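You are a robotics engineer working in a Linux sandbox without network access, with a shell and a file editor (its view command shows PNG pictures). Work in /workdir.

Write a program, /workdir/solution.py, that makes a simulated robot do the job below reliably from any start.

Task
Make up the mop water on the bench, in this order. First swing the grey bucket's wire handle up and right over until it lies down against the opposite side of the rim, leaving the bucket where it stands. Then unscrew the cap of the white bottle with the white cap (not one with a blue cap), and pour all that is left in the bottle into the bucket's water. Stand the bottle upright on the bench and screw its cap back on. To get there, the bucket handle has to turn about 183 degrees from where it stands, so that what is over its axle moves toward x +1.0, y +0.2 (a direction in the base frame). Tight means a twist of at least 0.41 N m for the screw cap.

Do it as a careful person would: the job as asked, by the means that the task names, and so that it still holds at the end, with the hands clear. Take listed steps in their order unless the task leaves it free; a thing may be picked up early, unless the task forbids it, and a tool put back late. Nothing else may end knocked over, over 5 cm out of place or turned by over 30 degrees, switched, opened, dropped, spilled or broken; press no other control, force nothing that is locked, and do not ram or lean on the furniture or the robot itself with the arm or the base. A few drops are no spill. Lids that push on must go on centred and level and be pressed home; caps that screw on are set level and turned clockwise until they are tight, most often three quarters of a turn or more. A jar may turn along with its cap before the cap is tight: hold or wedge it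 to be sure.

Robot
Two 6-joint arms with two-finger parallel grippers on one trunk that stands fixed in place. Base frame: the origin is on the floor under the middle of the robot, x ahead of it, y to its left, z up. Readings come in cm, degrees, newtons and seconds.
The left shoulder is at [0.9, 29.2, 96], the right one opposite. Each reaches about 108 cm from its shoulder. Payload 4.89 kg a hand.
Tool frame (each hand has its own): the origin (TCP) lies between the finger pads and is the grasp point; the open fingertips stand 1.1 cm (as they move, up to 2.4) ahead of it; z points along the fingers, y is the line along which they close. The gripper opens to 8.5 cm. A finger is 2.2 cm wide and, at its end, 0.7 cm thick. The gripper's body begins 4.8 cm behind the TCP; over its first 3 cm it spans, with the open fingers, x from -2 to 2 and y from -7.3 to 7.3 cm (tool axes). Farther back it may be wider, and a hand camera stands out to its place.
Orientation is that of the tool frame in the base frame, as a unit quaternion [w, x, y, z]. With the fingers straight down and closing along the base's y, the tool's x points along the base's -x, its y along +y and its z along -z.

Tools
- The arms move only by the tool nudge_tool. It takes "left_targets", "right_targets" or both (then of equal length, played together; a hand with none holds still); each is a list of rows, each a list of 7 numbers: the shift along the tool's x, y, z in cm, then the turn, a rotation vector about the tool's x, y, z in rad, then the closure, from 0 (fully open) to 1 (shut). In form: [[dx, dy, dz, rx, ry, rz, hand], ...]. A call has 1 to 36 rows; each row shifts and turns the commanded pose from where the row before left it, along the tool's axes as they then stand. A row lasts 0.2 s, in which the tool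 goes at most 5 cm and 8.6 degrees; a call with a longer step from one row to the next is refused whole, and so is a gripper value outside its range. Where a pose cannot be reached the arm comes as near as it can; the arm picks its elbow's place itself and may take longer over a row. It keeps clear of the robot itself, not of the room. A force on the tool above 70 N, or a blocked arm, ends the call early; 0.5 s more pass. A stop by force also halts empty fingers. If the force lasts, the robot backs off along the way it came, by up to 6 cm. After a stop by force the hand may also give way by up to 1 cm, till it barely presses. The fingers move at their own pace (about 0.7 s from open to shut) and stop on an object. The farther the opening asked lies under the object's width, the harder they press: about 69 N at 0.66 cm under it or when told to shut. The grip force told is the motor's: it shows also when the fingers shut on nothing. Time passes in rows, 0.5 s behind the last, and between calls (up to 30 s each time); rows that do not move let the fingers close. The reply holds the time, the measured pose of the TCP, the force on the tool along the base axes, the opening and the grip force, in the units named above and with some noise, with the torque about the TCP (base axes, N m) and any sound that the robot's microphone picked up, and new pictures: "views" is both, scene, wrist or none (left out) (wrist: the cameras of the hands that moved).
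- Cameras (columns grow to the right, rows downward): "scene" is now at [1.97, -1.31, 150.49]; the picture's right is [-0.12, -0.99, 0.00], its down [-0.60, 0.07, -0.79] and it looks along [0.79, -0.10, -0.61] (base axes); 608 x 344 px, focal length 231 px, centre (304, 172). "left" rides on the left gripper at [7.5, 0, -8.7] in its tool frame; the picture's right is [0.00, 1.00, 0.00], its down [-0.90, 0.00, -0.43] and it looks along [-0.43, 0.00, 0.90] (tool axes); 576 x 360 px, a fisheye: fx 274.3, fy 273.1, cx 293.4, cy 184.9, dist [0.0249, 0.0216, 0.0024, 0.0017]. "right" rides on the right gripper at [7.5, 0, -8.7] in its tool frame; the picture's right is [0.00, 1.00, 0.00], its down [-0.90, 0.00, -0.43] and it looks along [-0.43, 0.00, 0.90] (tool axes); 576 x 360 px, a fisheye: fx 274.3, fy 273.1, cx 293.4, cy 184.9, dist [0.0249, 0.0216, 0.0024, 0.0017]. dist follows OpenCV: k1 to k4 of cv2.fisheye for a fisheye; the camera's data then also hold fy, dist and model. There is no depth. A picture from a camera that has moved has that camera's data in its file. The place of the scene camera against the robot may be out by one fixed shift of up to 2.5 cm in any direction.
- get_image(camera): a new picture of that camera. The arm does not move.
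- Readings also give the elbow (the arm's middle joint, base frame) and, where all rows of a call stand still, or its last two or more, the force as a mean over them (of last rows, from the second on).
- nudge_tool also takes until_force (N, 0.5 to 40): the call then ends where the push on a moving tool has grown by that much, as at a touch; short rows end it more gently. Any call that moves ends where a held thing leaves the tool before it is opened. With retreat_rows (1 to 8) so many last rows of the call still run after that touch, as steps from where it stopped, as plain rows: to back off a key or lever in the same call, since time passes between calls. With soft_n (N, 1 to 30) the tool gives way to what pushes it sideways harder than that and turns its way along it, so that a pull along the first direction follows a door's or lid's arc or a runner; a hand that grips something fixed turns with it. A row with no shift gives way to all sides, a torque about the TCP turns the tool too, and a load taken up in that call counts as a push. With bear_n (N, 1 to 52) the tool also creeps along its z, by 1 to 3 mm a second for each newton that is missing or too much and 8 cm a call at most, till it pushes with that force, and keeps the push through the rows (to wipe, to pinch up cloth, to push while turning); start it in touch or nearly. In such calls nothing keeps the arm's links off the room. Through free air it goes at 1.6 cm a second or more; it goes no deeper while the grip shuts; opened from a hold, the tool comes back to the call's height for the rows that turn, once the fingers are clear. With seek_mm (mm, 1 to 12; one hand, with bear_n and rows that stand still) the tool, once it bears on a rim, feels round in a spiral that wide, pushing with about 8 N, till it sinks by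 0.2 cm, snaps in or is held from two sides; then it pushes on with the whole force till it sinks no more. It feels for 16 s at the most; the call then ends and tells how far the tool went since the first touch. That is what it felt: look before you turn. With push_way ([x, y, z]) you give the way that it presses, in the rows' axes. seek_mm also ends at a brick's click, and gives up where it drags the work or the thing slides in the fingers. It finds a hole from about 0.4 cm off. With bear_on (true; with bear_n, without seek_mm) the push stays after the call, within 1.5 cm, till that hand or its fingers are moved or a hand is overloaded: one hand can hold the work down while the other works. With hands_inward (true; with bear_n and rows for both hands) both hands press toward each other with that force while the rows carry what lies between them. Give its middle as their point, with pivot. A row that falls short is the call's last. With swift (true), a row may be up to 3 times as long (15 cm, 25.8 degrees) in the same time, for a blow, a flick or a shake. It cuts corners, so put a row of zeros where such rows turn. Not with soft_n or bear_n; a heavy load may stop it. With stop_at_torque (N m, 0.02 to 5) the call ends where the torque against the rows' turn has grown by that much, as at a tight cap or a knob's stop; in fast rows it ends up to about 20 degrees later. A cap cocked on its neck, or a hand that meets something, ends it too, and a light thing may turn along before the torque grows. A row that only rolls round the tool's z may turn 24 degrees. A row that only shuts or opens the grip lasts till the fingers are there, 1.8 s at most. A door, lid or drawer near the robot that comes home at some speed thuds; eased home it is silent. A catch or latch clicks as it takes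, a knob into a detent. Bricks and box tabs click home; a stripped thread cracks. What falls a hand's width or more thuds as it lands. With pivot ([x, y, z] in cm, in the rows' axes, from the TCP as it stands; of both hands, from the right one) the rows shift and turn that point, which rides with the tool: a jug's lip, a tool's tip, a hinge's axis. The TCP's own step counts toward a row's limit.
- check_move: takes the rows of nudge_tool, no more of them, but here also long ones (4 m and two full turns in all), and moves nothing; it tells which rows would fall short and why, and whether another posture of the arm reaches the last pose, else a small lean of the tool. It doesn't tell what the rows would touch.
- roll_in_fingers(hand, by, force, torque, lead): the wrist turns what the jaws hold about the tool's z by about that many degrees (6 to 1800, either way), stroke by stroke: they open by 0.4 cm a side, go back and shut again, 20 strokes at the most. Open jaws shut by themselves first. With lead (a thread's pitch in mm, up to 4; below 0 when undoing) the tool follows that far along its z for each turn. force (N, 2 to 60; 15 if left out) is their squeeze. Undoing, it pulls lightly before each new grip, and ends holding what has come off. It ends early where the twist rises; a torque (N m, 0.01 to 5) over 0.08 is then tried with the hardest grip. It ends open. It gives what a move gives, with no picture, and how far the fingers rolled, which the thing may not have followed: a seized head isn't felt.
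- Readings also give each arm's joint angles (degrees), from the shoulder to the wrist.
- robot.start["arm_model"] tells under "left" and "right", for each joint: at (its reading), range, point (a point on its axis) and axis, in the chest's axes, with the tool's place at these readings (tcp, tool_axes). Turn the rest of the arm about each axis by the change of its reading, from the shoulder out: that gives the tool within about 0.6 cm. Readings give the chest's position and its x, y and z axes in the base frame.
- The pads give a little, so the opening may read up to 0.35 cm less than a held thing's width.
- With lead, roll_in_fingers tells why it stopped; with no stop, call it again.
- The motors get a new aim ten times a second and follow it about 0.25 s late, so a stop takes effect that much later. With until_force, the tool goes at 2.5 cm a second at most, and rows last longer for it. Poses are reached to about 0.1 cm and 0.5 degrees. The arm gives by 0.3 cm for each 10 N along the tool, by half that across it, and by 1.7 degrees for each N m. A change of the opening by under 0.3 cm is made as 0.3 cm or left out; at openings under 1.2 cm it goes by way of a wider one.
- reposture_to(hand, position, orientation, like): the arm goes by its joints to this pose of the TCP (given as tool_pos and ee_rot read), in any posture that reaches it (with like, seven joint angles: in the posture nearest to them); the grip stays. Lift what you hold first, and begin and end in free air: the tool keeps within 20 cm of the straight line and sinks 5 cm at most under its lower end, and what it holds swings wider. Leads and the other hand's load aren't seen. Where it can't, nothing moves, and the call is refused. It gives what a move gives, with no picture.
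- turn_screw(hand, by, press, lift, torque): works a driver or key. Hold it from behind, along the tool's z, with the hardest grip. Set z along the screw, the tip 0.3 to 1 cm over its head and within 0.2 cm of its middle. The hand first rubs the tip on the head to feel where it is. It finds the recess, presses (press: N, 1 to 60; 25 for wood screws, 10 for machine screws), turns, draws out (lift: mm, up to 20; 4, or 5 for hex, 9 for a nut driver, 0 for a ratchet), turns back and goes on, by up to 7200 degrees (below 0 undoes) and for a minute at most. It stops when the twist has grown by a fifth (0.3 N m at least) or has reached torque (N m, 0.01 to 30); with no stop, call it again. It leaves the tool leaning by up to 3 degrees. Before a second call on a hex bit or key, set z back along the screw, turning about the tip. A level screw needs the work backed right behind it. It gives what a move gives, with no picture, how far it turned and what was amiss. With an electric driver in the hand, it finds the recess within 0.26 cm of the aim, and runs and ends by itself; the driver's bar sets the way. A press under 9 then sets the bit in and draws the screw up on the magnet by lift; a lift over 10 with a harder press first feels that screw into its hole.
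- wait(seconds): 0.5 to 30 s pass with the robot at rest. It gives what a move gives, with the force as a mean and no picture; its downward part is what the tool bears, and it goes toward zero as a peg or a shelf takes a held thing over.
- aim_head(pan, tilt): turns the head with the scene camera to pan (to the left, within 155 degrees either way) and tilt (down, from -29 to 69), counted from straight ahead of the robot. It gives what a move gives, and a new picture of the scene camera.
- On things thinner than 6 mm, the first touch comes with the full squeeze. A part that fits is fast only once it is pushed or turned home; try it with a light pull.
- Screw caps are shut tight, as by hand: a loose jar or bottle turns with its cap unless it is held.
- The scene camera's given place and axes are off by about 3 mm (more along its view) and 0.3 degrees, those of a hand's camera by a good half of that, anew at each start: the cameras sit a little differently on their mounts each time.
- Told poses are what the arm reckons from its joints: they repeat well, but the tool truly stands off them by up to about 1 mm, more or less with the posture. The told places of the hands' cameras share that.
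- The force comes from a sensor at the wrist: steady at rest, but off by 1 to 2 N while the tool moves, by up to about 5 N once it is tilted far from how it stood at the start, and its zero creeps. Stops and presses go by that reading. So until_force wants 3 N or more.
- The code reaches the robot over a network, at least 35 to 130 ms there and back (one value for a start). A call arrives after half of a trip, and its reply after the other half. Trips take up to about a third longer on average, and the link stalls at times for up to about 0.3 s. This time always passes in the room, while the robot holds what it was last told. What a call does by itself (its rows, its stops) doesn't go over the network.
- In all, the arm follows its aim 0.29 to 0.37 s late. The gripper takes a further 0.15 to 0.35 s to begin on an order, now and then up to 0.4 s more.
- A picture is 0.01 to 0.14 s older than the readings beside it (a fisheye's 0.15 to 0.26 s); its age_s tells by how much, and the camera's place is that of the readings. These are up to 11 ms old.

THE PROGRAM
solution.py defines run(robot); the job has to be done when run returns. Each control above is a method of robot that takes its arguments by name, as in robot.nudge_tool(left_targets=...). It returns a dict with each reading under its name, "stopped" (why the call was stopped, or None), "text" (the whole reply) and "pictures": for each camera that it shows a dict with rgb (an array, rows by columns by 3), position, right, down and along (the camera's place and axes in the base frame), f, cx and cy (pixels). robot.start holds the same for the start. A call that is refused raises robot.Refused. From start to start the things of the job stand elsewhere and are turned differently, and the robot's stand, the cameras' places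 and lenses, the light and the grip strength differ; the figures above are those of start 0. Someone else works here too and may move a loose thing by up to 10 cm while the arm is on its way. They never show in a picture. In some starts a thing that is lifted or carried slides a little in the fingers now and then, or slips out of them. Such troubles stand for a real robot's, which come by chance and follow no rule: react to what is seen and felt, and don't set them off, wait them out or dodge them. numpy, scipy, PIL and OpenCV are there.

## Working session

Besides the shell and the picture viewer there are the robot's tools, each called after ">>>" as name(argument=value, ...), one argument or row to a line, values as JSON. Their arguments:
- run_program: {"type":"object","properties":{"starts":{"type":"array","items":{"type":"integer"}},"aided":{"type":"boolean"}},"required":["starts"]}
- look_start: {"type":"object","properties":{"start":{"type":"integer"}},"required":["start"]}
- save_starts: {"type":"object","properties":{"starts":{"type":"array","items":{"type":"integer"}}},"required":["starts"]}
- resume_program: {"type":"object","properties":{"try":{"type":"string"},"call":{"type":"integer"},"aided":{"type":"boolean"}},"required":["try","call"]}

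Start 0 reads:
t: 0.0
left_tool_pos: [35.48, 15.7, 137.58]
left_ee_rot: [0.0, 0.0, 1.0, 0.0]
left_force: [0.0, 0.0, 0.0]
left_wrist_torque: [0.0, 0.0, 0.0]
left_grip_width: 8.53
left_grip_force: 0.0
left_joint angles: [21.9, -5.7, 0.0, 58.8, 53.2, 90.0, 21.9]
left_elbow: [1.82, 42.89, 138.3]
right_tool_pos: [36.5, -13.24, 137.54]
right_ee_rot: [0.0, 0.0, 1.0, -0.001]
right_force: [0.0, 0.0, 0.0]
right_wrist_torque: [0.0, 0.0, 0.0]
right_grip_width: 8.53
right_grip_force: 0.1
right_joint angles: [24.7, -2.4, 0.0, 55.9, 53.5, 90.1, 24.7]
right_elbow: [4.11, -42.09, 138.5]
chest position: [-0.01, -0.01, 96.0]
chest axes: [[1.0, -0.0002, 0.0], [0.0002, 1.0, 0.0], [0.0, 0.0, 1.0]]
head pan, tilt: [-7.1, 37.5]
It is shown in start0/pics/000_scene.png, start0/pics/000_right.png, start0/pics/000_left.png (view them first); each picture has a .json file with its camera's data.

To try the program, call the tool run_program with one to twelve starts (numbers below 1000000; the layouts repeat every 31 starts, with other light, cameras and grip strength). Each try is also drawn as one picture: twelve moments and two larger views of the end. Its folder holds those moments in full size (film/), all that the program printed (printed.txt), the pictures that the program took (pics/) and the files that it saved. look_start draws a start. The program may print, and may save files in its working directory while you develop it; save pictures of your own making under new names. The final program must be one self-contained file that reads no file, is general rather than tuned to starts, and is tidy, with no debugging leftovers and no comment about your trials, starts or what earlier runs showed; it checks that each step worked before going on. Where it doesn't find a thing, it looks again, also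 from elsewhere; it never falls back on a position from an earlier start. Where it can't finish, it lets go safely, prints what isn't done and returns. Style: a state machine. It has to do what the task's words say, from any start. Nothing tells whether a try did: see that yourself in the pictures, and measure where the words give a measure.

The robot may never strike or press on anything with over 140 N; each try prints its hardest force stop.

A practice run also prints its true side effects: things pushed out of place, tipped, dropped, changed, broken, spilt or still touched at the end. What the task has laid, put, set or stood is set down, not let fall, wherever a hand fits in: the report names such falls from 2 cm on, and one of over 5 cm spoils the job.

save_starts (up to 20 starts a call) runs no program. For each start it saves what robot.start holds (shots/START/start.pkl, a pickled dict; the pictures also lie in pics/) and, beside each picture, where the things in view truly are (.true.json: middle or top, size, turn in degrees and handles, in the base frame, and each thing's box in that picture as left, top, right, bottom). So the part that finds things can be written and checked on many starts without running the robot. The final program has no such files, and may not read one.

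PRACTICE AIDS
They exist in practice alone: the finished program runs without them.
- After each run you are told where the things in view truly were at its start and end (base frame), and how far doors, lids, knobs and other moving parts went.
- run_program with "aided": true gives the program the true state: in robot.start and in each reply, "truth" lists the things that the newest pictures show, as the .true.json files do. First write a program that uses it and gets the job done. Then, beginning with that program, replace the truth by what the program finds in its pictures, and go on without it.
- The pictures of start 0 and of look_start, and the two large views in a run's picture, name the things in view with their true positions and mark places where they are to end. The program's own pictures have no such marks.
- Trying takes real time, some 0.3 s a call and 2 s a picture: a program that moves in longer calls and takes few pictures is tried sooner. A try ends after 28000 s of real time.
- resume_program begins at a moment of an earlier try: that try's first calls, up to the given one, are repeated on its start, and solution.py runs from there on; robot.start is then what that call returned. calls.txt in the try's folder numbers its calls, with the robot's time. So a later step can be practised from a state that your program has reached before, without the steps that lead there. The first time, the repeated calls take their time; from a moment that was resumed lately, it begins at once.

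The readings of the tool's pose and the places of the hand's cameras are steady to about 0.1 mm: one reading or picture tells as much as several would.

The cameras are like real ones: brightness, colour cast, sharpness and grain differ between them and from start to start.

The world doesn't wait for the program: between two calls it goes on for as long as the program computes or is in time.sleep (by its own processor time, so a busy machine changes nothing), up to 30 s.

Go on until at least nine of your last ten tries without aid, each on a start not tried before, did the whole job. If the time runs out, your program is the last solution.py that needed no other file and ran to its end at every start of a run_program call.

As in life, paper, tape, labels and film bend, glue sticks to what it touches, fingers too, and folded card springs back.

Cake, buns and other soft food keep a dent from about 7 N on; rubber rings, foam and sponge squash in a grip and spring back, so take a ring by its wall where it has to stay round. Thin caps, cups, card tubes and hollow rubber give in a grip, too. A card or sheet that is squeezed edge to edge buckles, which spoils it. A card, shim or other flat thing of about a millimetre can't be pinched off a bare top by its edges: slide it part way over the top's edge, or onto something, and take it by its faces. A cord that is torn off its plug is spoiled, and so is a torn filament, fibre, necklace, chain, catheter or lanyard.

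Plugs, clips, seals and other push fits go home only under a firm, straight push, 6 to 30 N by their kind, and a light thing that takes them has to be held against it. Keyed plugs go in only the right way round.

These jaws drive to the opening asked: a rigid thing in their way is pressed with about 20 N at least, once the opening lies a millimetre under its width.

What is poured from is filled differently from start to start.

```bash
cd /workdir; ls -laR . | head -50; cat start0/pics/*.json; nproc; free -g; python3 -c "import cv2, numpy, scipy; print(cv2.__version__, numpy.__version__, scipy.__version__)"; pip list 2>/dev/null
```

```text
.:
total 16
drwxr-xr-x  4 agent agent 4096 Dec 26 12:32 .
drwxr-xr-x 22 root  root  4096 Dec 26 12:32 ..
drwxr-xr-x  2 agent agent 4096 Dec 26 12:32 pics
drwxr-xr-x  3 agent agent 4096 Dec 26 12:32 start0

./pics:
total 8
drwxr-xr-x 2 agent agent 4096 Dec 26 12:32 .
drwxr-xr-x 4 agent agent 4096 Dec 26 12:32 ..

./start0:
total 12
drwxr-xr-x 3 agent agent 4096 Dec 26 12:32 .
drwxr-xr-x 4 agent agent 4096 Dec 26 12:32 ..
drwxr-xr-x 2 agent agent 4096 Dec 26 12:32 pics

./start0/pics:
total 836
drwxr-xr-x 2 agent agent   4096 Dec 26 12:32 .
drwxr-xr-x 3 agent agent   4096 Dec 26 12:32 ..
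-rw-r--r-- 1 agent agent    268 Jan  1  1970 000_left.json
-rw-r--r-- 1 agent agent 287130 Jan  1  1970 000_left.png
-rw-r--r-- 1 agent agent    271 Jan  1  1970 000_right.json
-rw-r--r-- 1 agent agent 263521 Jan  1  1970 000_right.png
-rw-r--r-- 1 agent agent    195 Jan  1  1970 000_scene.json
-rw-r--r-- 1 agent agent 275855 Jan  1  1970 000_scene.png
{"position": [28.05, 15.66, 146.28], "right": [-0.0002, 1.0, 0.0002], "down": [0.9024, 0.0001, 0.4308], "along": [0.4308, 0.0003, -0.9024], "f": 274.3, "cx": 293.4, "cy": 184.9, "fy": 273.1, "dist": [0.0249, 0.0216, 0.0024, 0.0017], "model": "fisheye", "age_s": 0.232}{"position": [29.01, -13.21, 146.25], "right": [-0.0018, 1.0, -0.0012], "down": [0.9023, 0.0022, 0.4311], "along": [0.4311, -0.0003, -0.9023], "f": 274.3, "cx": 293.4, "cy": 184.9, "fy": 273.1, "dist": [0.0249, 0.0216, 0.0024, 0.0017], "model": "fisheye", "age_s": 0.251}{"position": [1.97, -1.31, 150.49], "right": [-0.1233, -0.9924, 0.0], "down": [-0.6038, 0.075, -0.7936], "along": [0.7875, -0.0978, -0.6085], "f": 231.0, "cx": 304.0, "cy": 172.0, "age_s": 0.032}2
               total        used        free      shared  buff/cache   available
Mem:               3           0           3           0           0           3
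Swap:              0           0           0
4.12.0 2.3.5 1.16.1
```

View /workdir/start0/pics/000_scene.png

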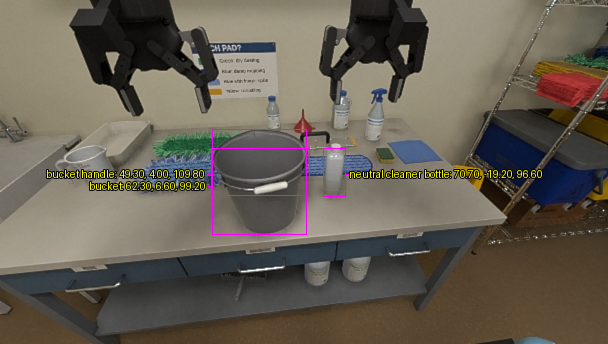

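View /workdir/start0/pics/000_right.png

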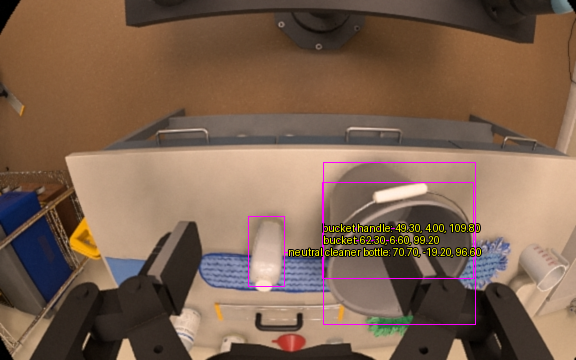

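View /workdir/start0/pics/000_left.png

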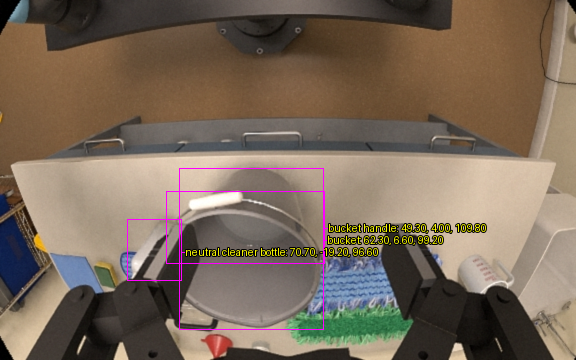

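>>> save_starts(
  starts=[0,1,2,3,4,5,6,7,8,9,10,11,12,13,14,15,16,17,18,19],
)

```text
shots/0: start.pkl, pics/000_scene.true.json, pics/000_right.true.json, pics/000_left.true.json
shots/1: start.pkl, pics/000_scene.true.json, pics/000_right.true.json, pics/000_left.true.json
shots/2: start.pkl, pics/000_scene.true.json, pics/000_right.true.json, pics/000_left.true.json
shots/3: start.pkl, pics/000_scene.true.json, pics/000_right.true.json, pics/000_left.true.json
shots/4: start.pkl, pics/000_scene.true.json, pics/000_right.true.json, pics/000_left.true.json
shots/5: start.pkl, pics/000_scene.true.json, pics/000_right.true.json, pics/000_left.true.json
shots/6: start.pkl, pics/000_scene.true.json, pics/000_right.true.json, pics/000_left.true.json
shots/7: start.pkl, pics/000_scene.true.json, pics/000_right.true.json, pics/000_left.true.json
shots/8: start.pkl, pics/000_scene.true.json, pics/000_right.true.json, pics/000_left.true.json
shots/9: start.pkl, pics/000_scene.true.json, pics/000_right.true.json, pics/000_left.true.json
shots/10: start.pkl, pics/000_scene.true.json, pics/000_right.true.json, pics/000_left.true.json
shots/11: start.pkl, pics/000_scene.true.json, pics/000_right.true.json, pics/000_left.true.json
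shots/12: start.pkl, pics/000_scene.true.json, pics/000_right.true.json, pics/000_left.true.json
shots/13: start.pkl, pics/000_scene.true.json, pics/000_right.true.json, pics/000_left.true.json
shots/14: start.pkl, pics/000_scene.true.json, pics/000_right.true.json, pics/000_left.true.json
shots/15: start.pkl, pics/000_scene.true.json, pics/000_right.true.json, pics/000_left.true.json
shots/16: start.pkl, pics/000_scene.true.json, pics/000_right.true.json, pics/000_left.true.json
shots/17: start.pkl, pics/000_scene.true.json, pics/000_right.true.json, pics/000_left.true.json
shots/18: start.pkl, pics/000_scene.true.json, pics/000_right.true.json, pics/000_left.true.json
shots/19: start.pkl, pics/000_scene.true.json, pics/000_right.true.json, pics/000_left.true.json
```

```bash
cd /workdir; ls -R shots/0; cat shots/0/pics/*.true.json; python3 -c "
import pickle
d=pickle.load(open('shots/0/start.pkl','rb'))
for k,v in d.items():
    if k=='pictures':
        for c,p in v.items(): print(c,{a:(b if a!='rgb' else b.shape) for a,b in p.items()})
    else: print(k,':',v)
"
```

```text
shots/0:
pics
start.pkl

shots/0/pics:
000_left.json
000_left.png
000_left.true.json
000_right.json
000_right.png
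000_right.true.json
000_scene.json
000_scene.png
000_scene.true.json
{"time_s": 0.0, "things": [{"name": "bucket handle", "centre": [49.3, 4.0, 109.8], "handles": [[48.0, 3.7, 109.7]], "moves": "turns", "axis": [0.2, -0.98, 0.0], "pivot": [62.3, 6.6, 110.5], "now": 93.0, "shut_open": [93.0, -93.0], "box": [166, 191, 324, 263]}, {"name": "neutral cleaner bottle", "centre": [70.7, -19.2, 96.6], "size": [6.8, 6.8, 21.2], "yaw": 169.0, "tilt": 0, "foot_top_z": [86.0, 107.2], "box": [127, 219, 181, 280]}, {"name": "bucket", "centre": [62.3, 6.6, 99.2], "size": [28.0, 27.6, 26.5], "yaw": -79.0, "tilt": 0, "foot_top_z": [86.0, 112.5], "box": [179, 168, 323, 329]}]}{"time_s": 0.0, "things": [{"name": "bucket handle", "centre": [49.3, 4.0, 109.8], "handles": [[48.0, 3.7, 109.7]], "moves": "turns", "axis": [0.2, -0.98, 0.0], "pivot": [62.3, 6.6, 110.5], "now": 93.0, "shut_open": [93.0, -93.0], "box": [322, 182, 473, 278]}, {"name": "neutral cleaner bottle", "centre": [70.7, -19.2, 96.6], "size": [6.8, 6.8, 21.2], "yaw": 169.0, "tilt": 0, "foot_top_z": [86.0, 107.2], "box": [248, 216, 284, 286]}, {"name": "bucket", "centre": [62.3, 6.6, 99.2], "size": [28.0, 27.6, 26.5], "yaw": -79.0, "tilt": 0, "foot_top_z": [86.0, 112.5], "box": [323, 162, 475, 324]}]}{"time_s": 0.0, "things": [{"name": "bucket handle", "centre": [49.3, 4.0, 109.8], "handles": [[48.0, 3.7, 109.7]], "moves": "turns", "axis": [0.2, -0.98, 0.0], "pivot": [62.3, 6.6, 110.5], "now": 93.0, "shut_open": [93.0, -93.0], "box": [211, 148, 309, 195]}, {"name": "neutral cleaner bottle", "centre": [70.7, -19.2, 96.6], "size": [6.8, 6.8, 21.2], "yaw": 169.0, "tilt": 0, "foot_top_z": [86.0, 107.2], "box": [323, 148, 345, 196]}, {"name": "bucket", "centre": [62.3, 6.6, 99.2], "size": [28.0, 27.6, 26.5], "yaw": -79.0, "tilt": 0,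 "foot_top_z": [86.0, 112.5], "box": [212, 129, 306, 234]}]}stopped : None
text : t: 0.0
left_tool_pos: [35.48, 15.7, 137.58]
left_ee_rot: [0.0, 0.0, 1.0, 0.0]
left_force: [0.0, 0.0, 0.0]
left_wrist_torque: [0.0, 0.0, 0.0]
left_grip_width: 8.53
left_grip_force: 0.0
left_joint angles: [21.9, -5.7, 0.0, 58.8, 53.2, 90.0, 21.9]
left_elbow: [1.82, 42.89, 138.3]
right_tool_pos: [36.5, -13.24, 137.54]
right_ee_rot: [0.0, 0.0, 1.0, -0.001]
right_force: [0.0, 0.0, 0.0]
right_wrist_torque: [0.0, 0.0, 0.0]
right_grip_width: 8.53
right_grip_force: 0.1
right_joint angles: [24.7, -2.4, 0.0, 55.9, 53.5, 90.1, 24.7]
right_elbow: [4.11, -42.09, 138.5]
chest position: [-0.01, -0.01, 96.0]
chest axes: [[1.0, -0.0002, 0.0], [0.0002, 1.0, 0.0], [0.0, 0.0, 1.0]]
head pan, tilt: [-7.1, 37.5]
t : 0.0
left_tool_pos : [35.48, 15.7, 137.58]
left_ee_rot : [0.0, 0.0, 1.0, 0.0]
left_force : [0.0, 0.0, 0.0]
left_wrist_torque : [0.0, 0.0, 0.0]
left_grip_width : 8.53
left_grip_force : 0.0
left_joint angles : [21.9, -5.7, 0.0, 58.8, 53.2, 90.0, 21.9]
left_elbow : [1.82, 42.89, 138.3]
right_tool_pos : [36.5, -13.24, 137.54]
right_ee_rot : [0.0, 0.0, 1.0, -0.001]
right_force : [0.0, 0.0, 0.0]
right_wrist_torque : [0.0, 0.0, 0.0]
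right_grip_width : 8.53
right_grip_force : 0.1
right_joint angles : [24.7, -2.4, 0.0, 55.9, 53.5, 90.1, 24.7]
right_elbow : [4.11, -42.09, 138.5]
chest position : [-0.01, -0.01, 96.0]
chest axes : [[1.0, -0.0002, 0.0], [0.0002, 1.0, 0.0], [0.0, 0.0, 1.0]]
head pan, tilt : [-7.1, 37.5]
scene {'position': array([  1.97,  -1.31, 150.49]), 'right': array([-0.1233, -0.9924,  0.    ]), 'down': array([-0.6038,  0.075 , -0.7936]), 'along': array([ 0.7875, -0.0978, -0.6085]), 'f': 231.0, 'cx': 304.0, 'cy': 172.0, 'age_s': 0.032, 'rgb': (344, 608, 3)}
right {'position': array([ 29.01, -13.21, 146.25]), 'right': array([-0.0018,  1.    , -0.0012]), 'down': array([0.9023, 0.0022, 0.4311]), 'along': array([ 4.311e-01, -3.000e-04, -9.023e-01]), 'f': 274.3, 'cx': 293.4, 'cy': 184.9, 'fy': 273.1, 'dist': array([0.0249, 0.0216, 0.0024, 0.0017]), 'model': 'fisheye', 'age_s': 0.251, 'rgb': (360, 576, 3)}
left {'position': array([ 28.05,  15.66, 146.28]), 'right': array([-2.e-04,  1.e+00,  2.e-04]), 'down': array([9.024e-01, 1.000e-04, 4.308e-01]), 'along': array([ 4.308e-01,  3.000e-04, -9.024e-01]), 'f': 274.3, 'cx': 293.4, 'cy': 184.9, 'fy': 273.1, 'dist': array([0.0249, 0.0216, 0.0024, 0.0017]), 'model': 'fisheye', 'age_s': 0.232, 'rgb': (360, 576, 3)}
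arm_model : {'left': {'at': [21.89, -5.69, 0.0, 58.84, 53.16, 89.98, 21.87], 'range': [[-170.0, 170.0], [-95.0, 112.0], [0.0, 0.0], [2.0, 164.0], [-66.0, 273.0], [-170.0, 170.0], [-175.0, 175.0]], 'point': [[6.0, 42.0, 0.0], [0.86, 29.19, 0.0], [0.86, 29.19, 0.0], [1.83, 42.92, 42.29], [30.94, 31.23, 65.8], [26.2, 19.44, 65.8], [35.48, 15.71, 55.8]], 'axis': [[0.0, 0.0, -1.0], [0.3728, 0.9279, 0.0], [0.0, 0.0, 0.0], [0.3728, 0.9279, 0.0], [-0.3728, -0.9279, 0.0], [0.9279, -0.3728, 0.0003], [-0.0002, 0.0004, 1.0]], 'slides': [False, False, False, False, False, False, False], 'tcp': [35.48, 15.71, 41.6], 'tool_axes': [[-1.0, 0.0004, -0.0002], [0.0004, 1.0, -0.0004], [0.0002, -0.0004, -1.0]]}, 'right': {'at': [24.74, -2.4, 0.0, 55.93, 53.51, 90.09, 24.68], 'range': [[-170.0, 170.0], [-95.0, 112.0], [0.0, 0.0], [2.0, 164.0], [-66.0, 273.0], [-170.0, 170.0], [-175.0, 175.0]], 'point': [[6.0, -42.0, 0.0], [0.23, -29.47, 0.0], [0.23, -29.47, 0.0], [4.09, -42.11, 42.46], [32.72, -28.92, 65.76], [27.41, -17.38, 65.76], [36.49, -13.21, 55.76]], 'axis': [[0.0, 0.0, 1.0], [-0.4185, 0.9082, 0.0], [0.0, 0.0, 0.0], [-0.4185, 0.9082, 0.0], [0.4185, -0.9082, 0.0], [-0.9082, -0.4185, 0.0004], [0.0003, -0.0015, -1.0]], 'slides': [False, False, False, False, False, False, False], 'tcp': [36.5, -13.24, 41.55], 'tool_axes': [[-1.0, -0.0009, -0.0003], [-0.0009, 1.0, -0.0015], [0.0003, -0.0015, -1.0]]}}
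```

>>> save_starts(
  starts=[20,21,22,23,24,25,26,27,28,29,30,31,32,33,34,35,36,37,38,39],
)

```text
shots/20: start.pkl, pics/000_scene.true.json, pics/000_right.true.json, pics/000_left.true.json
shots/21: start.pkl, pics/000_scene.true.json, pics/000_right.true.json, pics/000_left.true.json
shots/22: start.pkl, pics/000_scene.true.json, pics/000_right.true.json, pics/000_left.true.json
shots/23: start.pkl, pics/000_scene.true.json, pics/000_right.true.json, pics/000_left.true.json
shots/24: start.pkl, pics/000_scene.true.json, pics/000_right.true.json, pics/000_left.true.json
shots/25: start.pkl, pics/000_scene.true.json, pics/000_right.true.json, pics/000_left.true.json
shots/26: start.pkl, pics/000_scene.true.json, pics/000_right.true.json, pics/000_left.true.json
shots/27: start.pkl, pics/000_scene.true.json, pics/000_right.true.json, pics/000_left.true.json
shots/28: start.pkl, pics/000_scene.true.json, pics/000_right.true.json, pics/000_left.true.json
shots/29: start.pkl, pics/000_scene.true.json, pics/000_right.true.json, pics/000_left.true.json
shots/30: start.pkl, pics/000_scene.true.json, pics/000_right.true.json, pics/000_left.true.json
shots/31: start.pkl, pics/000_scene.true.json, pics/000_right.true.json, pics/000_left.true.json
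shots/32: start.pkl, pics/000_scene.true.json, pics/000_right.true.json, pics/000_left.true.json
shots/33: start.pkl, pics/000_scene.true.json, pics/000_right.true.json, pics/000_left.true.json
shots/34: start.pkl, pics/000_scene.true.json, pics/000_right.true.json, pics/000_left.true.json
shots/35: start.pkl, pics/000_scene.true.json, pics/000_right.true.json, pics/000_left.true.json
shots/36: start.pkl, pics/000_scene.true.json, pics/000_right.true.json, pics/000_left.true.json
shots/37: start.pkl, pics/000_scene.true.json, pics/000_right.true.json, pics/000_left.true.json
shots/38: start.pkl, pics/000_scene.true.json, pics/000_right.true.json, pics/000_left.true.json
shots/39: start.pkl, pics/000_scene.true.json, pics/000_right.true.json, pics/000_left.true.json
```

```bash
cd /workdir; mkdir -p dev; cat > dev/summ.py <<'E'
import pickle, json, numpy as np, cv2, glob, os
from PIL import Image
S=sorted(int(os.path.basename(p)) for p in glob.glob('shots/*'))
for s in S:
    d=pickle.load(open(f'shots/{s}/start.pkl','rb'))
    th={}
    for c in ['scene','left','right']:
        for t in json.load(open(f'shots/{s}/pics/000_{c}.true.json'))['things']: th[t['name']]=t
    b=th.get('bucket');h=th.get('bucket handle');o=th.get('neutral cleaner bottle')
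    print(s,'B',b['centre'],b['size'],b['yaw'],b['foot_top_z'],'H',h['handles'],h['axis'],h['pivot'][2],h['now'],h['shut_open'],'O',o['centre'],o['size'],o['foot_top_z'], [k for k in th if k not in('bucket','bucket handle','neutral cleaner bottle')],d['chest position'],d['head pan, tilt'])
E
python3 dev/summ.py
```

```text
0 B [62.3, 6.6, 99.2] [28.0, 27.6, 26.5] -79.0 [86.0, 112.5] H [[48.0, 3.7, 109.7]] [0.2, -0.98, 0.0] 110.5 93.0 [93.0, -93.0] O [70.7, -19.2, 96.6] [6.8, 6.8, 21.2] [86.0, 107.2] [] [-0.01, -0.01, 96.0] [-7.1, 37.5]
1 B [66.0, 15.0, 99.2] [28.0, 27.6, 26.5] 0.0 [86.0, 112.5] H [[66.0, 0.4, 109.7]] [1.0, 0.0, 0.0] 110.5 93.0 [93.0, -93.0] O [67.4, -20.1, 96.6] [6.8, 6.8, 21.2] [86.0, 107.2] ['screw cap'] [0.01, -0.01, 96.0] [-7.5, 29.5]
2 B [63.0, 23.0, 99.2] [28.0, 27.6, 26.5] -20.0 [86.0, 112.5] H [[58.1, 9.3, 109.7]] [0.94, -0.34, 0.0] 110.5 93.0 [93.0, -93.0] O [71.0, -25.0, 96.6] [6.8, 6.8, 21.2] [86.0, 107.2] ['pad bench top'] [0.01, 0.01, 96.0] [0.7, 45.5]
3 B [62.1, 9.8, 99.2] [28.0, 27.6, 26.5] 6.0 [86.0, 112.5] H [[63.6, -4.7, 109.7]] [0.99, 0.11, 0.0] 110.5 93.0 [93.0, -93.0] O [66.9, -36.1, 96.6] [6.8, 6.8, 21.2] [86.0, 107.2] [] [0.0, 0.0, 96.0] [-5.3, 41.8]
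4 B [66.0, 15.0, 99.2] [28.0, 27.6, 26.5] 0.0 [86.0, 112.5] H [[66.0, 0.4, 109.7]] [1.0, 0.0, 0.0] 110.5 93.0 [93.0, -93.0] O [74.6, -26.6, 96.6] [6.8, 6.8, 21.2] [86.0, 107.2] [] [-0.0, 0.01, 96.01] [-12.4, 41.5]
5 B [66.0, 15.0, 99.2] [28.0, 27.6, 26.5] 0.0 [86.0, 112.5] H [[66.0, 0.4, 109.7]] [1.0, 0.0, 0.0] 110.5 93.0 [93.0, -93.0] O [64.5, -31.7, 96.6] [6.8, 6.8, 21.2] [86.0, 107.2] [] [0.0, -0.01, 96.0] [-13.4, 33.7]
6 B [71.0, 20.0, 99.2] [28.0, 27.6, 26.5] 0.0 [86.0, 112.5] H [[71.0, 5.4, 109.7]] [1.0, 0.0, 0.0] 110.5 93.0 [93.0, -93.0] O [75.2, -15.1, 96.6] [6.8, 6.8, 21.2] [86.0, 107.2] [] [-0.02, -0.01, 95.99] [-7.7, 29.8]
7 B [56.4, 10.2, 99.2] [28.0, 27.6, 26.5] -4.0 [86.0, 112.5] H [[55.3, -4.4, 109.7]] [1.0, -0.07, 0.0] 110.5 93.0 [93.0, -93.0] O [58.1, -29.5, 96.6] [6.8, 6.8, 21.2] [86.0, 107.2] ['screw cap'] [0.01, 0.0, 96.0] [-20.0, 45.2]
8 B [69.8, -3.6, 99.2] [28.0, 27.6, 26.5] -8.0 [86.0, 112.5] H [[67.9, -18.1, 109.7]] [0.99, -0.13, 0.0] 110.5 93.0 [93.0, -93.0] O [73.3, -37.4, 96.6] [6.8, 6.8, 21.2] [86.0, 107.2] [] [0.01, 0.01, 96.0] [-21.2, 42.1]
9 B [69.5, 22.1, 99.2] [28.0, 27.6, 26.5] -11.0 [86.0, 112.5] H [[66.8, 7.8, 109.7]] [0.98, -0.18, 0.0] 110.5 93.0 [93.0, -93.0] O [79.2, -27.9, 96.6] [6.8, 6.8, 21.2] [86.0, 107.2] ['pad bench top'] [-0.02, 0.0, 95.99] [-4.7, 43.0]
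10 B [61.0, 15.0, 99.2] [28.0, 27.6, 26.5] 0.0 [86.0, 112.5] H [[61.0, 0.4, 109.7]] [1.0, 0.0, 0.0] 110.5 93.0 [93.0, -93.0] O [56.2, -25.3, 96.6] [6.8, 6.8, 21.2] [86.0, 107.2] ['screw cap'] [0.0, 0.01, 96.0] [-12.2, 34.3]
11 B [64.1, 22.3, 99.2] [28.0, 27.6, 26.5] -3.0 [86.0, 112.5] H [[63.3, 7.7, 109.7]] [1.0, -0.06, 0.0] 110.5 93.0 [93.0, -93.0] O [74.3, -28.1, 96.6] [6.8, 6.8, 21.2] [86.0, 107.2] ['pad bench top'] [0.0, -0.0, 96.01] [-3.8, 34.2]
12 B [62.3, 12.7, 99.2] [28.0, 27.6, 26.5] -22.0 [86.0, 112.5] H [[56.8, -0.8, 109.7]] [0.93, -0.38, 0.0] 110.5 93.0 [93.0, -93.0] O [64.1, -21.5, 96.6] [6.8, 6.8, 21.2] [86.0, 107.2] ['screw cap'] [-0.0, -0.0, 96.0] [-6.1, 39.2]
13 B [56.3, 22.3, 99.2] [28.0, 27.6, 26.5] -75.0 [86.0, 112.5] H [[42.2, 18.5, 109.7]] [0.26, -0.97, 0.0] 110.5 93.0 [93.0, -93.0] O [60.6, -28.2, 96.6] [6.8, 6.8, 21.2] [86.0, 107.2] ['pad bench top', 'screw cap'] [-0.0, 0.01, 96.01] [-4.3, 38.3]
14 B [66.0, 15.0, 99.2] [28.0, 27.6, 26.5] 0.0 [86.0, 112.5] H [[66.0, 0.4, 109.7]] [1.0, 0.0, 0.0] 110.5 93.0 [93.0, -93.0] O [60.3, -18.8, 96.6] [6.8, 6.8, 21.2] [86.0, 107.2] ['screw cap'] [-0.01, -0.0, 96.0] [-14.6, 38.3]
15 B [62.3, 18.7, 99.2] [28.0, 27.6, 26.5] 77.0 [86.0, 112.5] H [[76.5, 15.3, 109.7]] [0.23, 0.97, 0.0] 110.5 93.0 [93.0, -93.0] O [55.0, -28.9, 96.6] [6.8, 6.8, 21.2] [86.0, 107.2] ['pad bench top', 'screw cap'] [-0.0, -0.0, 96.01] [-8.8, 41.8]
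16 B [67.6, 3.9, 99.2] [28.0, 27.6, 26.5] -66.0 [86.0, 112.5] H [[54.3, -2.0, 109.7]] [0.4, -0.92, 0.0] 110.5 93.0 [93.0, -93.0] O [65.3, -23.6, 96.6] [6.8, 6.8, 21.2] [86.0, 107.2] ['screw cap'] [-0.0, -0.0, 96.0] [-7.8, 32.4]
17 B [69.2, 17.1, 99.2] [28.0, 27.6, 26.5] 9.0 [86.0, 112.5] H [[71.4, 2.7, 109.7]] [0.99, 0.15, 0.0] 110.5 93.0 [93.0, -93.0] O [70.2, -25.1, 96.6] [6.8, 6.8, 21.2] [86.0, 107.2] [] [0.01, 0.02, 96.01] [-3.8, 38.2]
18 B [61.0, 20.0, 99.2] [28.0, 27.6, 26.5] 0.0 [86.0, 112.5] H [[61.0, 5.4, 109.7]] [1.0, 0.0, 0.0] 110.5 93.0 [93.0, -93.0] O [58.3, -16.0, 96.6] [6.8, 6.8, 21.2] [86.0, 107.2] ['screw cap'] [-0.01, 0.01, 96.0] [-13.8, 48.9]
19 B [63.1, 21.6, 99.2] [28.0, 27.6, 26.5] 8.0 [86.0, 112.5] H [[65.2, 7.2, 109.7]] [0.99, 0.15, 0.0] 110.5 93.0 [93.0, -93.0] O [70.1, -22.7, 96.6] [6.8, 6.8, 21.2] [86.0, 107.2] ['pad bench top'] [0.01, -0.01, 96.0] [-7.4, 39.0]
20 B [61.0, 10.0, 99.2] [28.0, 27.6, 26.5] 0.0 [86.0, 112.5] H [[61.0, -4.6, 109.7]] [1.0, 0.0, 0.0] 110.5 93.0 [93.0, -93.0] O [68.6, -39.2, 96.6] [6.8, 6.8, 21.2] [86.0, 107.2] [] [0.0, 0.01, 96.0] [-9.8, 38.7]
21 B [71.0, 20.0, 99.2] [28.0, 27.6, 26.5] 0.0 [86.0, 112.5] H [[71.0, 5.4, 109.7]] [1.0, 0.0, 0.0] 110.5 93.0 [93.0, -93.0] O [69.6, -29.8, 96.6] [6.8, 6.8, 21.2] [86.0, 107.2] [] [0.0, -0.01, 95.98] [-14.2, 37.1]
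22 B [63.6, 8.0, 99.2] [28.0, 27.6, 26.5] 12.0 [86.0, 112.5] H [[66.6, -6.3, 109.7]] [0.98, 0.21, 0.0] 110.5 93.0 [93.0, -93.0] O [69.8, -32.9, 96.6] [6.8, 6.8, 21.2] [86.0, 107.2] [] [0.01, 0.01, 96.0] [-7.4, 32.0]
23 B [64.3, 15.6, 99.2] [28.0, 27.6, 26.5] 2.0 [86.0, 112.5] H [[64.9, 1.0, 109.7]] [1.0, 0.04, 0.0] 110.5 93.0 [93.0, -93.0] O [64.3, -16.7, 96.6] [6.8, 6.8, 21.2] [86.0, 107.2] ['screw cap'] [0.0, 0.0, 95.99] [-15.7, 36.3]
24 B [61.5, 22.0, 99.2] [28.0, 27.6, 26.5] -17.0 [86.0, 112.5] H [[57.3, 8.0, 109.7]] [0.96, -0.29, 0.0] 110.5 93.0 [93.0, -93.0] O [63.4, -25.5, 96.6] [6.8, 6.8, 21.2] [86.0, 107.2] ['pad bench top', 'screw cap'] [-0.0, -0.01, 96.0] [-0.4, 41.2]
25 B [61.0, 8.1, 99.2] [28.0, 27.6, 26.5] -82.0 [86.0, 112.5] H [[46.6, 6.0, 109.7]] [0.14, -0.99, 0.0] 110.5 93.0 [93.0, -93.0] O [63.8, -39.1, 96.6] [6.8, 6.8, 21.2] [86.0, 107.2] [] [-0.01, -0.0, 95.99] [-1.5, 33.0]
26 B [57.9, 17.8, 99.2] [28.0, 27.6, 26.5] -20.0 [86.0, 112.5] H [[52.9, 4.1, 109.7]] [0.94, -0.34, 0.0] 110.5 93.0 [93.0, -93.0] O [64.9, -29.7, 96.6] [6.8, 6.8, 21.2] [86.0, 107.2] ['pad bench top'] [-0.01, -0.0, 95.99] [-10.4, 43.0]
27 B [63.2, 4.5, 99.2] [28.0, 27.6, 26.5] 1.0 [86.0, 112.5] H [[63.5, -10.1, 109.7]] [1.0, 0.02, 0.0] 110.5 93.0 [93.0, -93.0] O [64.4, -17.8, 96.6] [6.8, 6.8, 21.2] [86.0, 107.2] ['screw cap'] [-0.0, -0.0, 96.0] [-22.1, 43.3]
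28 B [66.0, 15.0, 99.2] [28.0, 27.6, 26.5] 0.0 [86.0, 112.5] H [[66.0, 0.4, 109.7]] [1.0, 0.0, 0.0] 110.5 93.0 [93.0, -93.0] O [74.9, -32.1, 96.6] [6.8, 6.8, 21.2] [86.0, 107.2] [] [-0.01, 0.01, 95.99] [-10.9, 37.3]
29 B [66.8, 22.4, 99.2] [28.0, 27.6, 26.5] 9.0 [86.0, 112.5] H [[69.1, 8.0, 109.7]] [0.99, 0.16, 0.0] 110.5 93.0 [93.0, -93.0] O [79.6, -17.0, 96.6] [6.8, 6.8, 21.2] [86.0, 107.2] ['pad bench top'] [0.01, 0.0, 96.0] [-11.6, 30.4]
30 B [60.6, 22.6, 99.2] [28.0, 27.6, 26.5] -2.0 [86.0, 112.5] H [[60.2, 8.0, 109.7]] [1.0, -0.03, 0.0] 110.5 93.0 [93.0, -93.0] O [58.0, -16.2, 96.6] [6.8, 6.8, 21.2] [86.0, 107.2] ['pad bench top', 'screw cap'] [0.01, 0.0, 96.0] [-5.2, 34.0]
31 B [62.3, 6.6, 99.2] [28.0, 27.6, 26.5] -79.0 [86.0, 112.5] H [[48.0, 3.7, 109.7]] [0.2, -0.98, 0.0] 110.5 93.0 [93.0, -93.0] O [70.7, -19.2, 96.6] [6.8, 6.8, 21.2] [86.0, 107.2] [] [0.01, 0.01, 96.01] [-5.0, 37.0]
32 B [66.0, 15.0, 99.2] [28.0, 27.6, 26.5] 0.0 [86.0, 112.5] H [[66.0, 0.4, 109.7]] [1.0, 0.0, 0.0] 110.5 93.0 [93.0, -93.0] O [67.4, -20.1, 96.6] [6.8, 6.8, 21.2] [86.0, 107.2] ['screw cap'] [0.0, -0.01, 96.0] [-5.3, 43.2]
33 B [63.0, 23.0, 99.2] [28.0, 27.6, 26.5] -20.0 [86.0, 112.5] H [[58.1, 9.3, 109.7]] [0.94, -0.34, 0.0] 110.5 93.0 [93.0, -93.0] O [71.0, -25.0, 96.6] [6.8, 6.8, 21.2] [86.0, 107.2] ['pad bench top'] [0.0, -0.02, 96.01] [-6.6, 42.5]
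34 B [62.1, 9.8, 99.2] [28.0, 27.6, 26.5] 6.0 [86.0, 112.5] H [[63.6, -4.7, 109.7]] [0.99, 0.11, 0.0] 110.5 93.0 [93.0, -93.0] O [66.9, -36.1, 96.6] [6.8, 6.8, 21.2] [86.0, 107.2] [] [-0.01, -0.01, 95.98] [5.8, 42.8]
35 B [66.0, 15.0, 99.2] [28.0, 27.6, 26.5] 0.0 [86.0, 112.5] H [[66.0, 0.4, 109.7]] [1.0, 0.0, 0.0] 110.5 93.0 [93.0, -93.0] O [74.6, -26.6, 96.6] [6.8, 6.8, 21.2] [86.0, 107.2] [] [0.0, 0.0, 96.01] [-7.3, 32.6]
36 B [66.0, 15.0, 99.2] [28.0, 27.6, 26.5] 0.0 [86.0, 112.5] H [[66.0, 0.4, 109.7]] [1.0, 0.0, 0.0] 110.5 93.0 [93.0, -93.0] O [64.5, -31.7, 96.6] [6.8, 6.8, 21.2] [86.0, 107.2] [] [0.01, -0.01, 95.99] [-9.8, 33.0]
37 B [71.0, 20.0, 99.2] [28.0, 27.6, 26.5] 0.0 [86.0, 112.5] H [[71.0, 5.4, 109.7]] [1.0, 0.0, 0.0] 110.5 93.0 [93.0, -93.0] O [75.2, -15.1, 96.6] [6.8, 6.8, 21.2] [86.0, 107.2] [] [-0.01, 0.0, 95.99] [-12.3, 29.0]
38 B [56.4, 10.2, 99.2] [28.0, 27.6, 26.5] -4.0 [86.0, 112.5] H [[55.3, -4.4, 109.7]] [1.0, -0.07, 0.0] 110.5 93.0 [93.0, -93.0] O [58.1, -29.5, 96.6] [6.8, 6.8, 21.2] [86.0, 107.2] ['screw cap'] [-0.01, 0.0, 96.0] [-11.1, 49.0]
39 B [69.8, -3.6, 99.2] [28.0, 27.6, 26.5] -8.0 [86.0, 112.5] H [[67.9, -18.1, 109.7]] [0.99, -0.13, 0.0] 110.5 93.0 [93.0, -93.0] O [73.3, -37.4, 96.6] [6.8, 6.8, 21.2] [86.0, 107.2] [] [0.0, -0.01, 95.99] [-5.2, 29.0]
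```

```bash
cd /workdir; cat shots/1/pics/000_scene.true.json; echo; cat shots/2/pics/000_scene.true.json; echo; cat shots/2/pics/000_left.true.json; cat > dev/mont.py <<'E'
import pickle, numpy as np, cv2, sys
def load(s): return pickle.load(open(f'shots/{s}/start.pkl','rb'))
cam=sys.argv[1]; S=[int(a) for a in sys.argv[2:]]
ims=[]
for s in S:
    im=load(s)['pictures'][cam]['rgb'].copy()
    cv2.putText(im,str(s),(5,20),0,0.7,(255,255,0),2)
    ims.append(im)
while len(ims)%3: ims.append(np.zeros_like(ims[0]))
M=np.vstack([np.hstack(ims[i:i+3]) for i in range(0,len(ims),3)])
cv2.imwrite('dev/m.png',M[...,::-1])
E
python3 dev/mont.py scene 0 1 2 3 4 5 6 7 8 9 10 11
```

```text
{"time_s": 0.0, "things": [{"name": "bucket handle", "centre": [66.0, 1.7, 109.8], "handles": [[66.0, 0.4, 109.7]], "moves": "turns", "axis": [1.0, 0.0, 0.0], "pivot": [66.0, 15.0, 110.5], "now": 93.0, "shut_open": [93.0, -93.0], "box": [226, 179, 279, 217]}, {"name": "neutral cleaner bottle", "centre": [67.4, -20.1, 96.6], "size": [6.8, 6.8, 21.2], "yaw": -167.0, "tilt": 0, "foot_top_z": [86.0, 107.2], "box": [319, 188, 341, 234]}, {"name": "bucket", "centre": [66.0, 15.0, 99.2], "size": [28.0, 27.6, 26.5], "yaw": 0.0, "tilt": 0, "foot_top_z": [86.0, 112.5], "box": [188, 165, 275, 260]}, {"name": "screw cap", "centre": [67.4, -20.1, 106.6], "size": [3.4, 3.4, 1.8], "yaw": -167.0, "tilt": 0, "foot_top_z": [105.7, 107.5], "box": [327, 184, 336, 192]}]}
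{"time_s": 0.0, "things": [{"name": "bucket handle", "centre": [58.5, 10.5, 109.8], "handles": [[58.1, 9.3, 109.7]], "moves": "turns", "axis": [0.94, -0.34, 0.0], "pivot": [63.0, 23.0, 110.5], "now": 93.0, "shut_open": [93.0, -93.0], "box": [206, 114, 283, 153]}, {"name": "neutral cleaner bottle", "centre": [71.0, -25.0, 96.6], "size": [6.8, 6.8, 21.2], "yaw": 10.0, "tilt": 0, "foot_top_z": [86.0, 107.2], "box": [353, 121, 381, 167]}, {"name": "bucket", "centre": [63.0, 23.0, 99.2], "size": [28.0, 27.6, 26.5], "yaw": -20.0, "tilt": 0, "foot_top_z": [86.0, 112.5], "box": [188, 98, 277, 194]}, {"name": "pad bench top", "top": [92.3, 15.0, 86.0], "size": [176.0, 82.0], "yaw": -90.0}]}
{"time_s": 0.0, "things": [{"name": "bucket handle", "centre": [58.5, 10.5, 109.8], "handles": [[58.1, 9.3, 109.7]], "moves": "turns", "axis": [0.94, -0.34, 0.0], "pivot": [63.0, 23.0, 110.5], "now": 93.0, "shut_open": [93.0, -93.0], "box": [221, 215, 343, 282]}, {"name": "neutral cleaner bottle", "centre": [71.0, -25.0, 96.6], "size": [6.8, 6.8, 21.2], "yaw": 10.0, "tilt": 0, "foot_top_z": [86.0, 107.2], "box": [97, 223, 158, 290]}, {"name": "bucket", "centre": [63.0, 23.0, 99.2], "size": [28.0, 27.6, 26.5], "yaw": -20.0, "tilt": 0, "foot_top_z": [86.0, 112.5], "box": [228, 179, 389, 332]}, {"name": "pad bench top", "top": [92.3, 15.0, 86.0], "size": [176.0, 82.0], "yaw": -90.0}]}
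```

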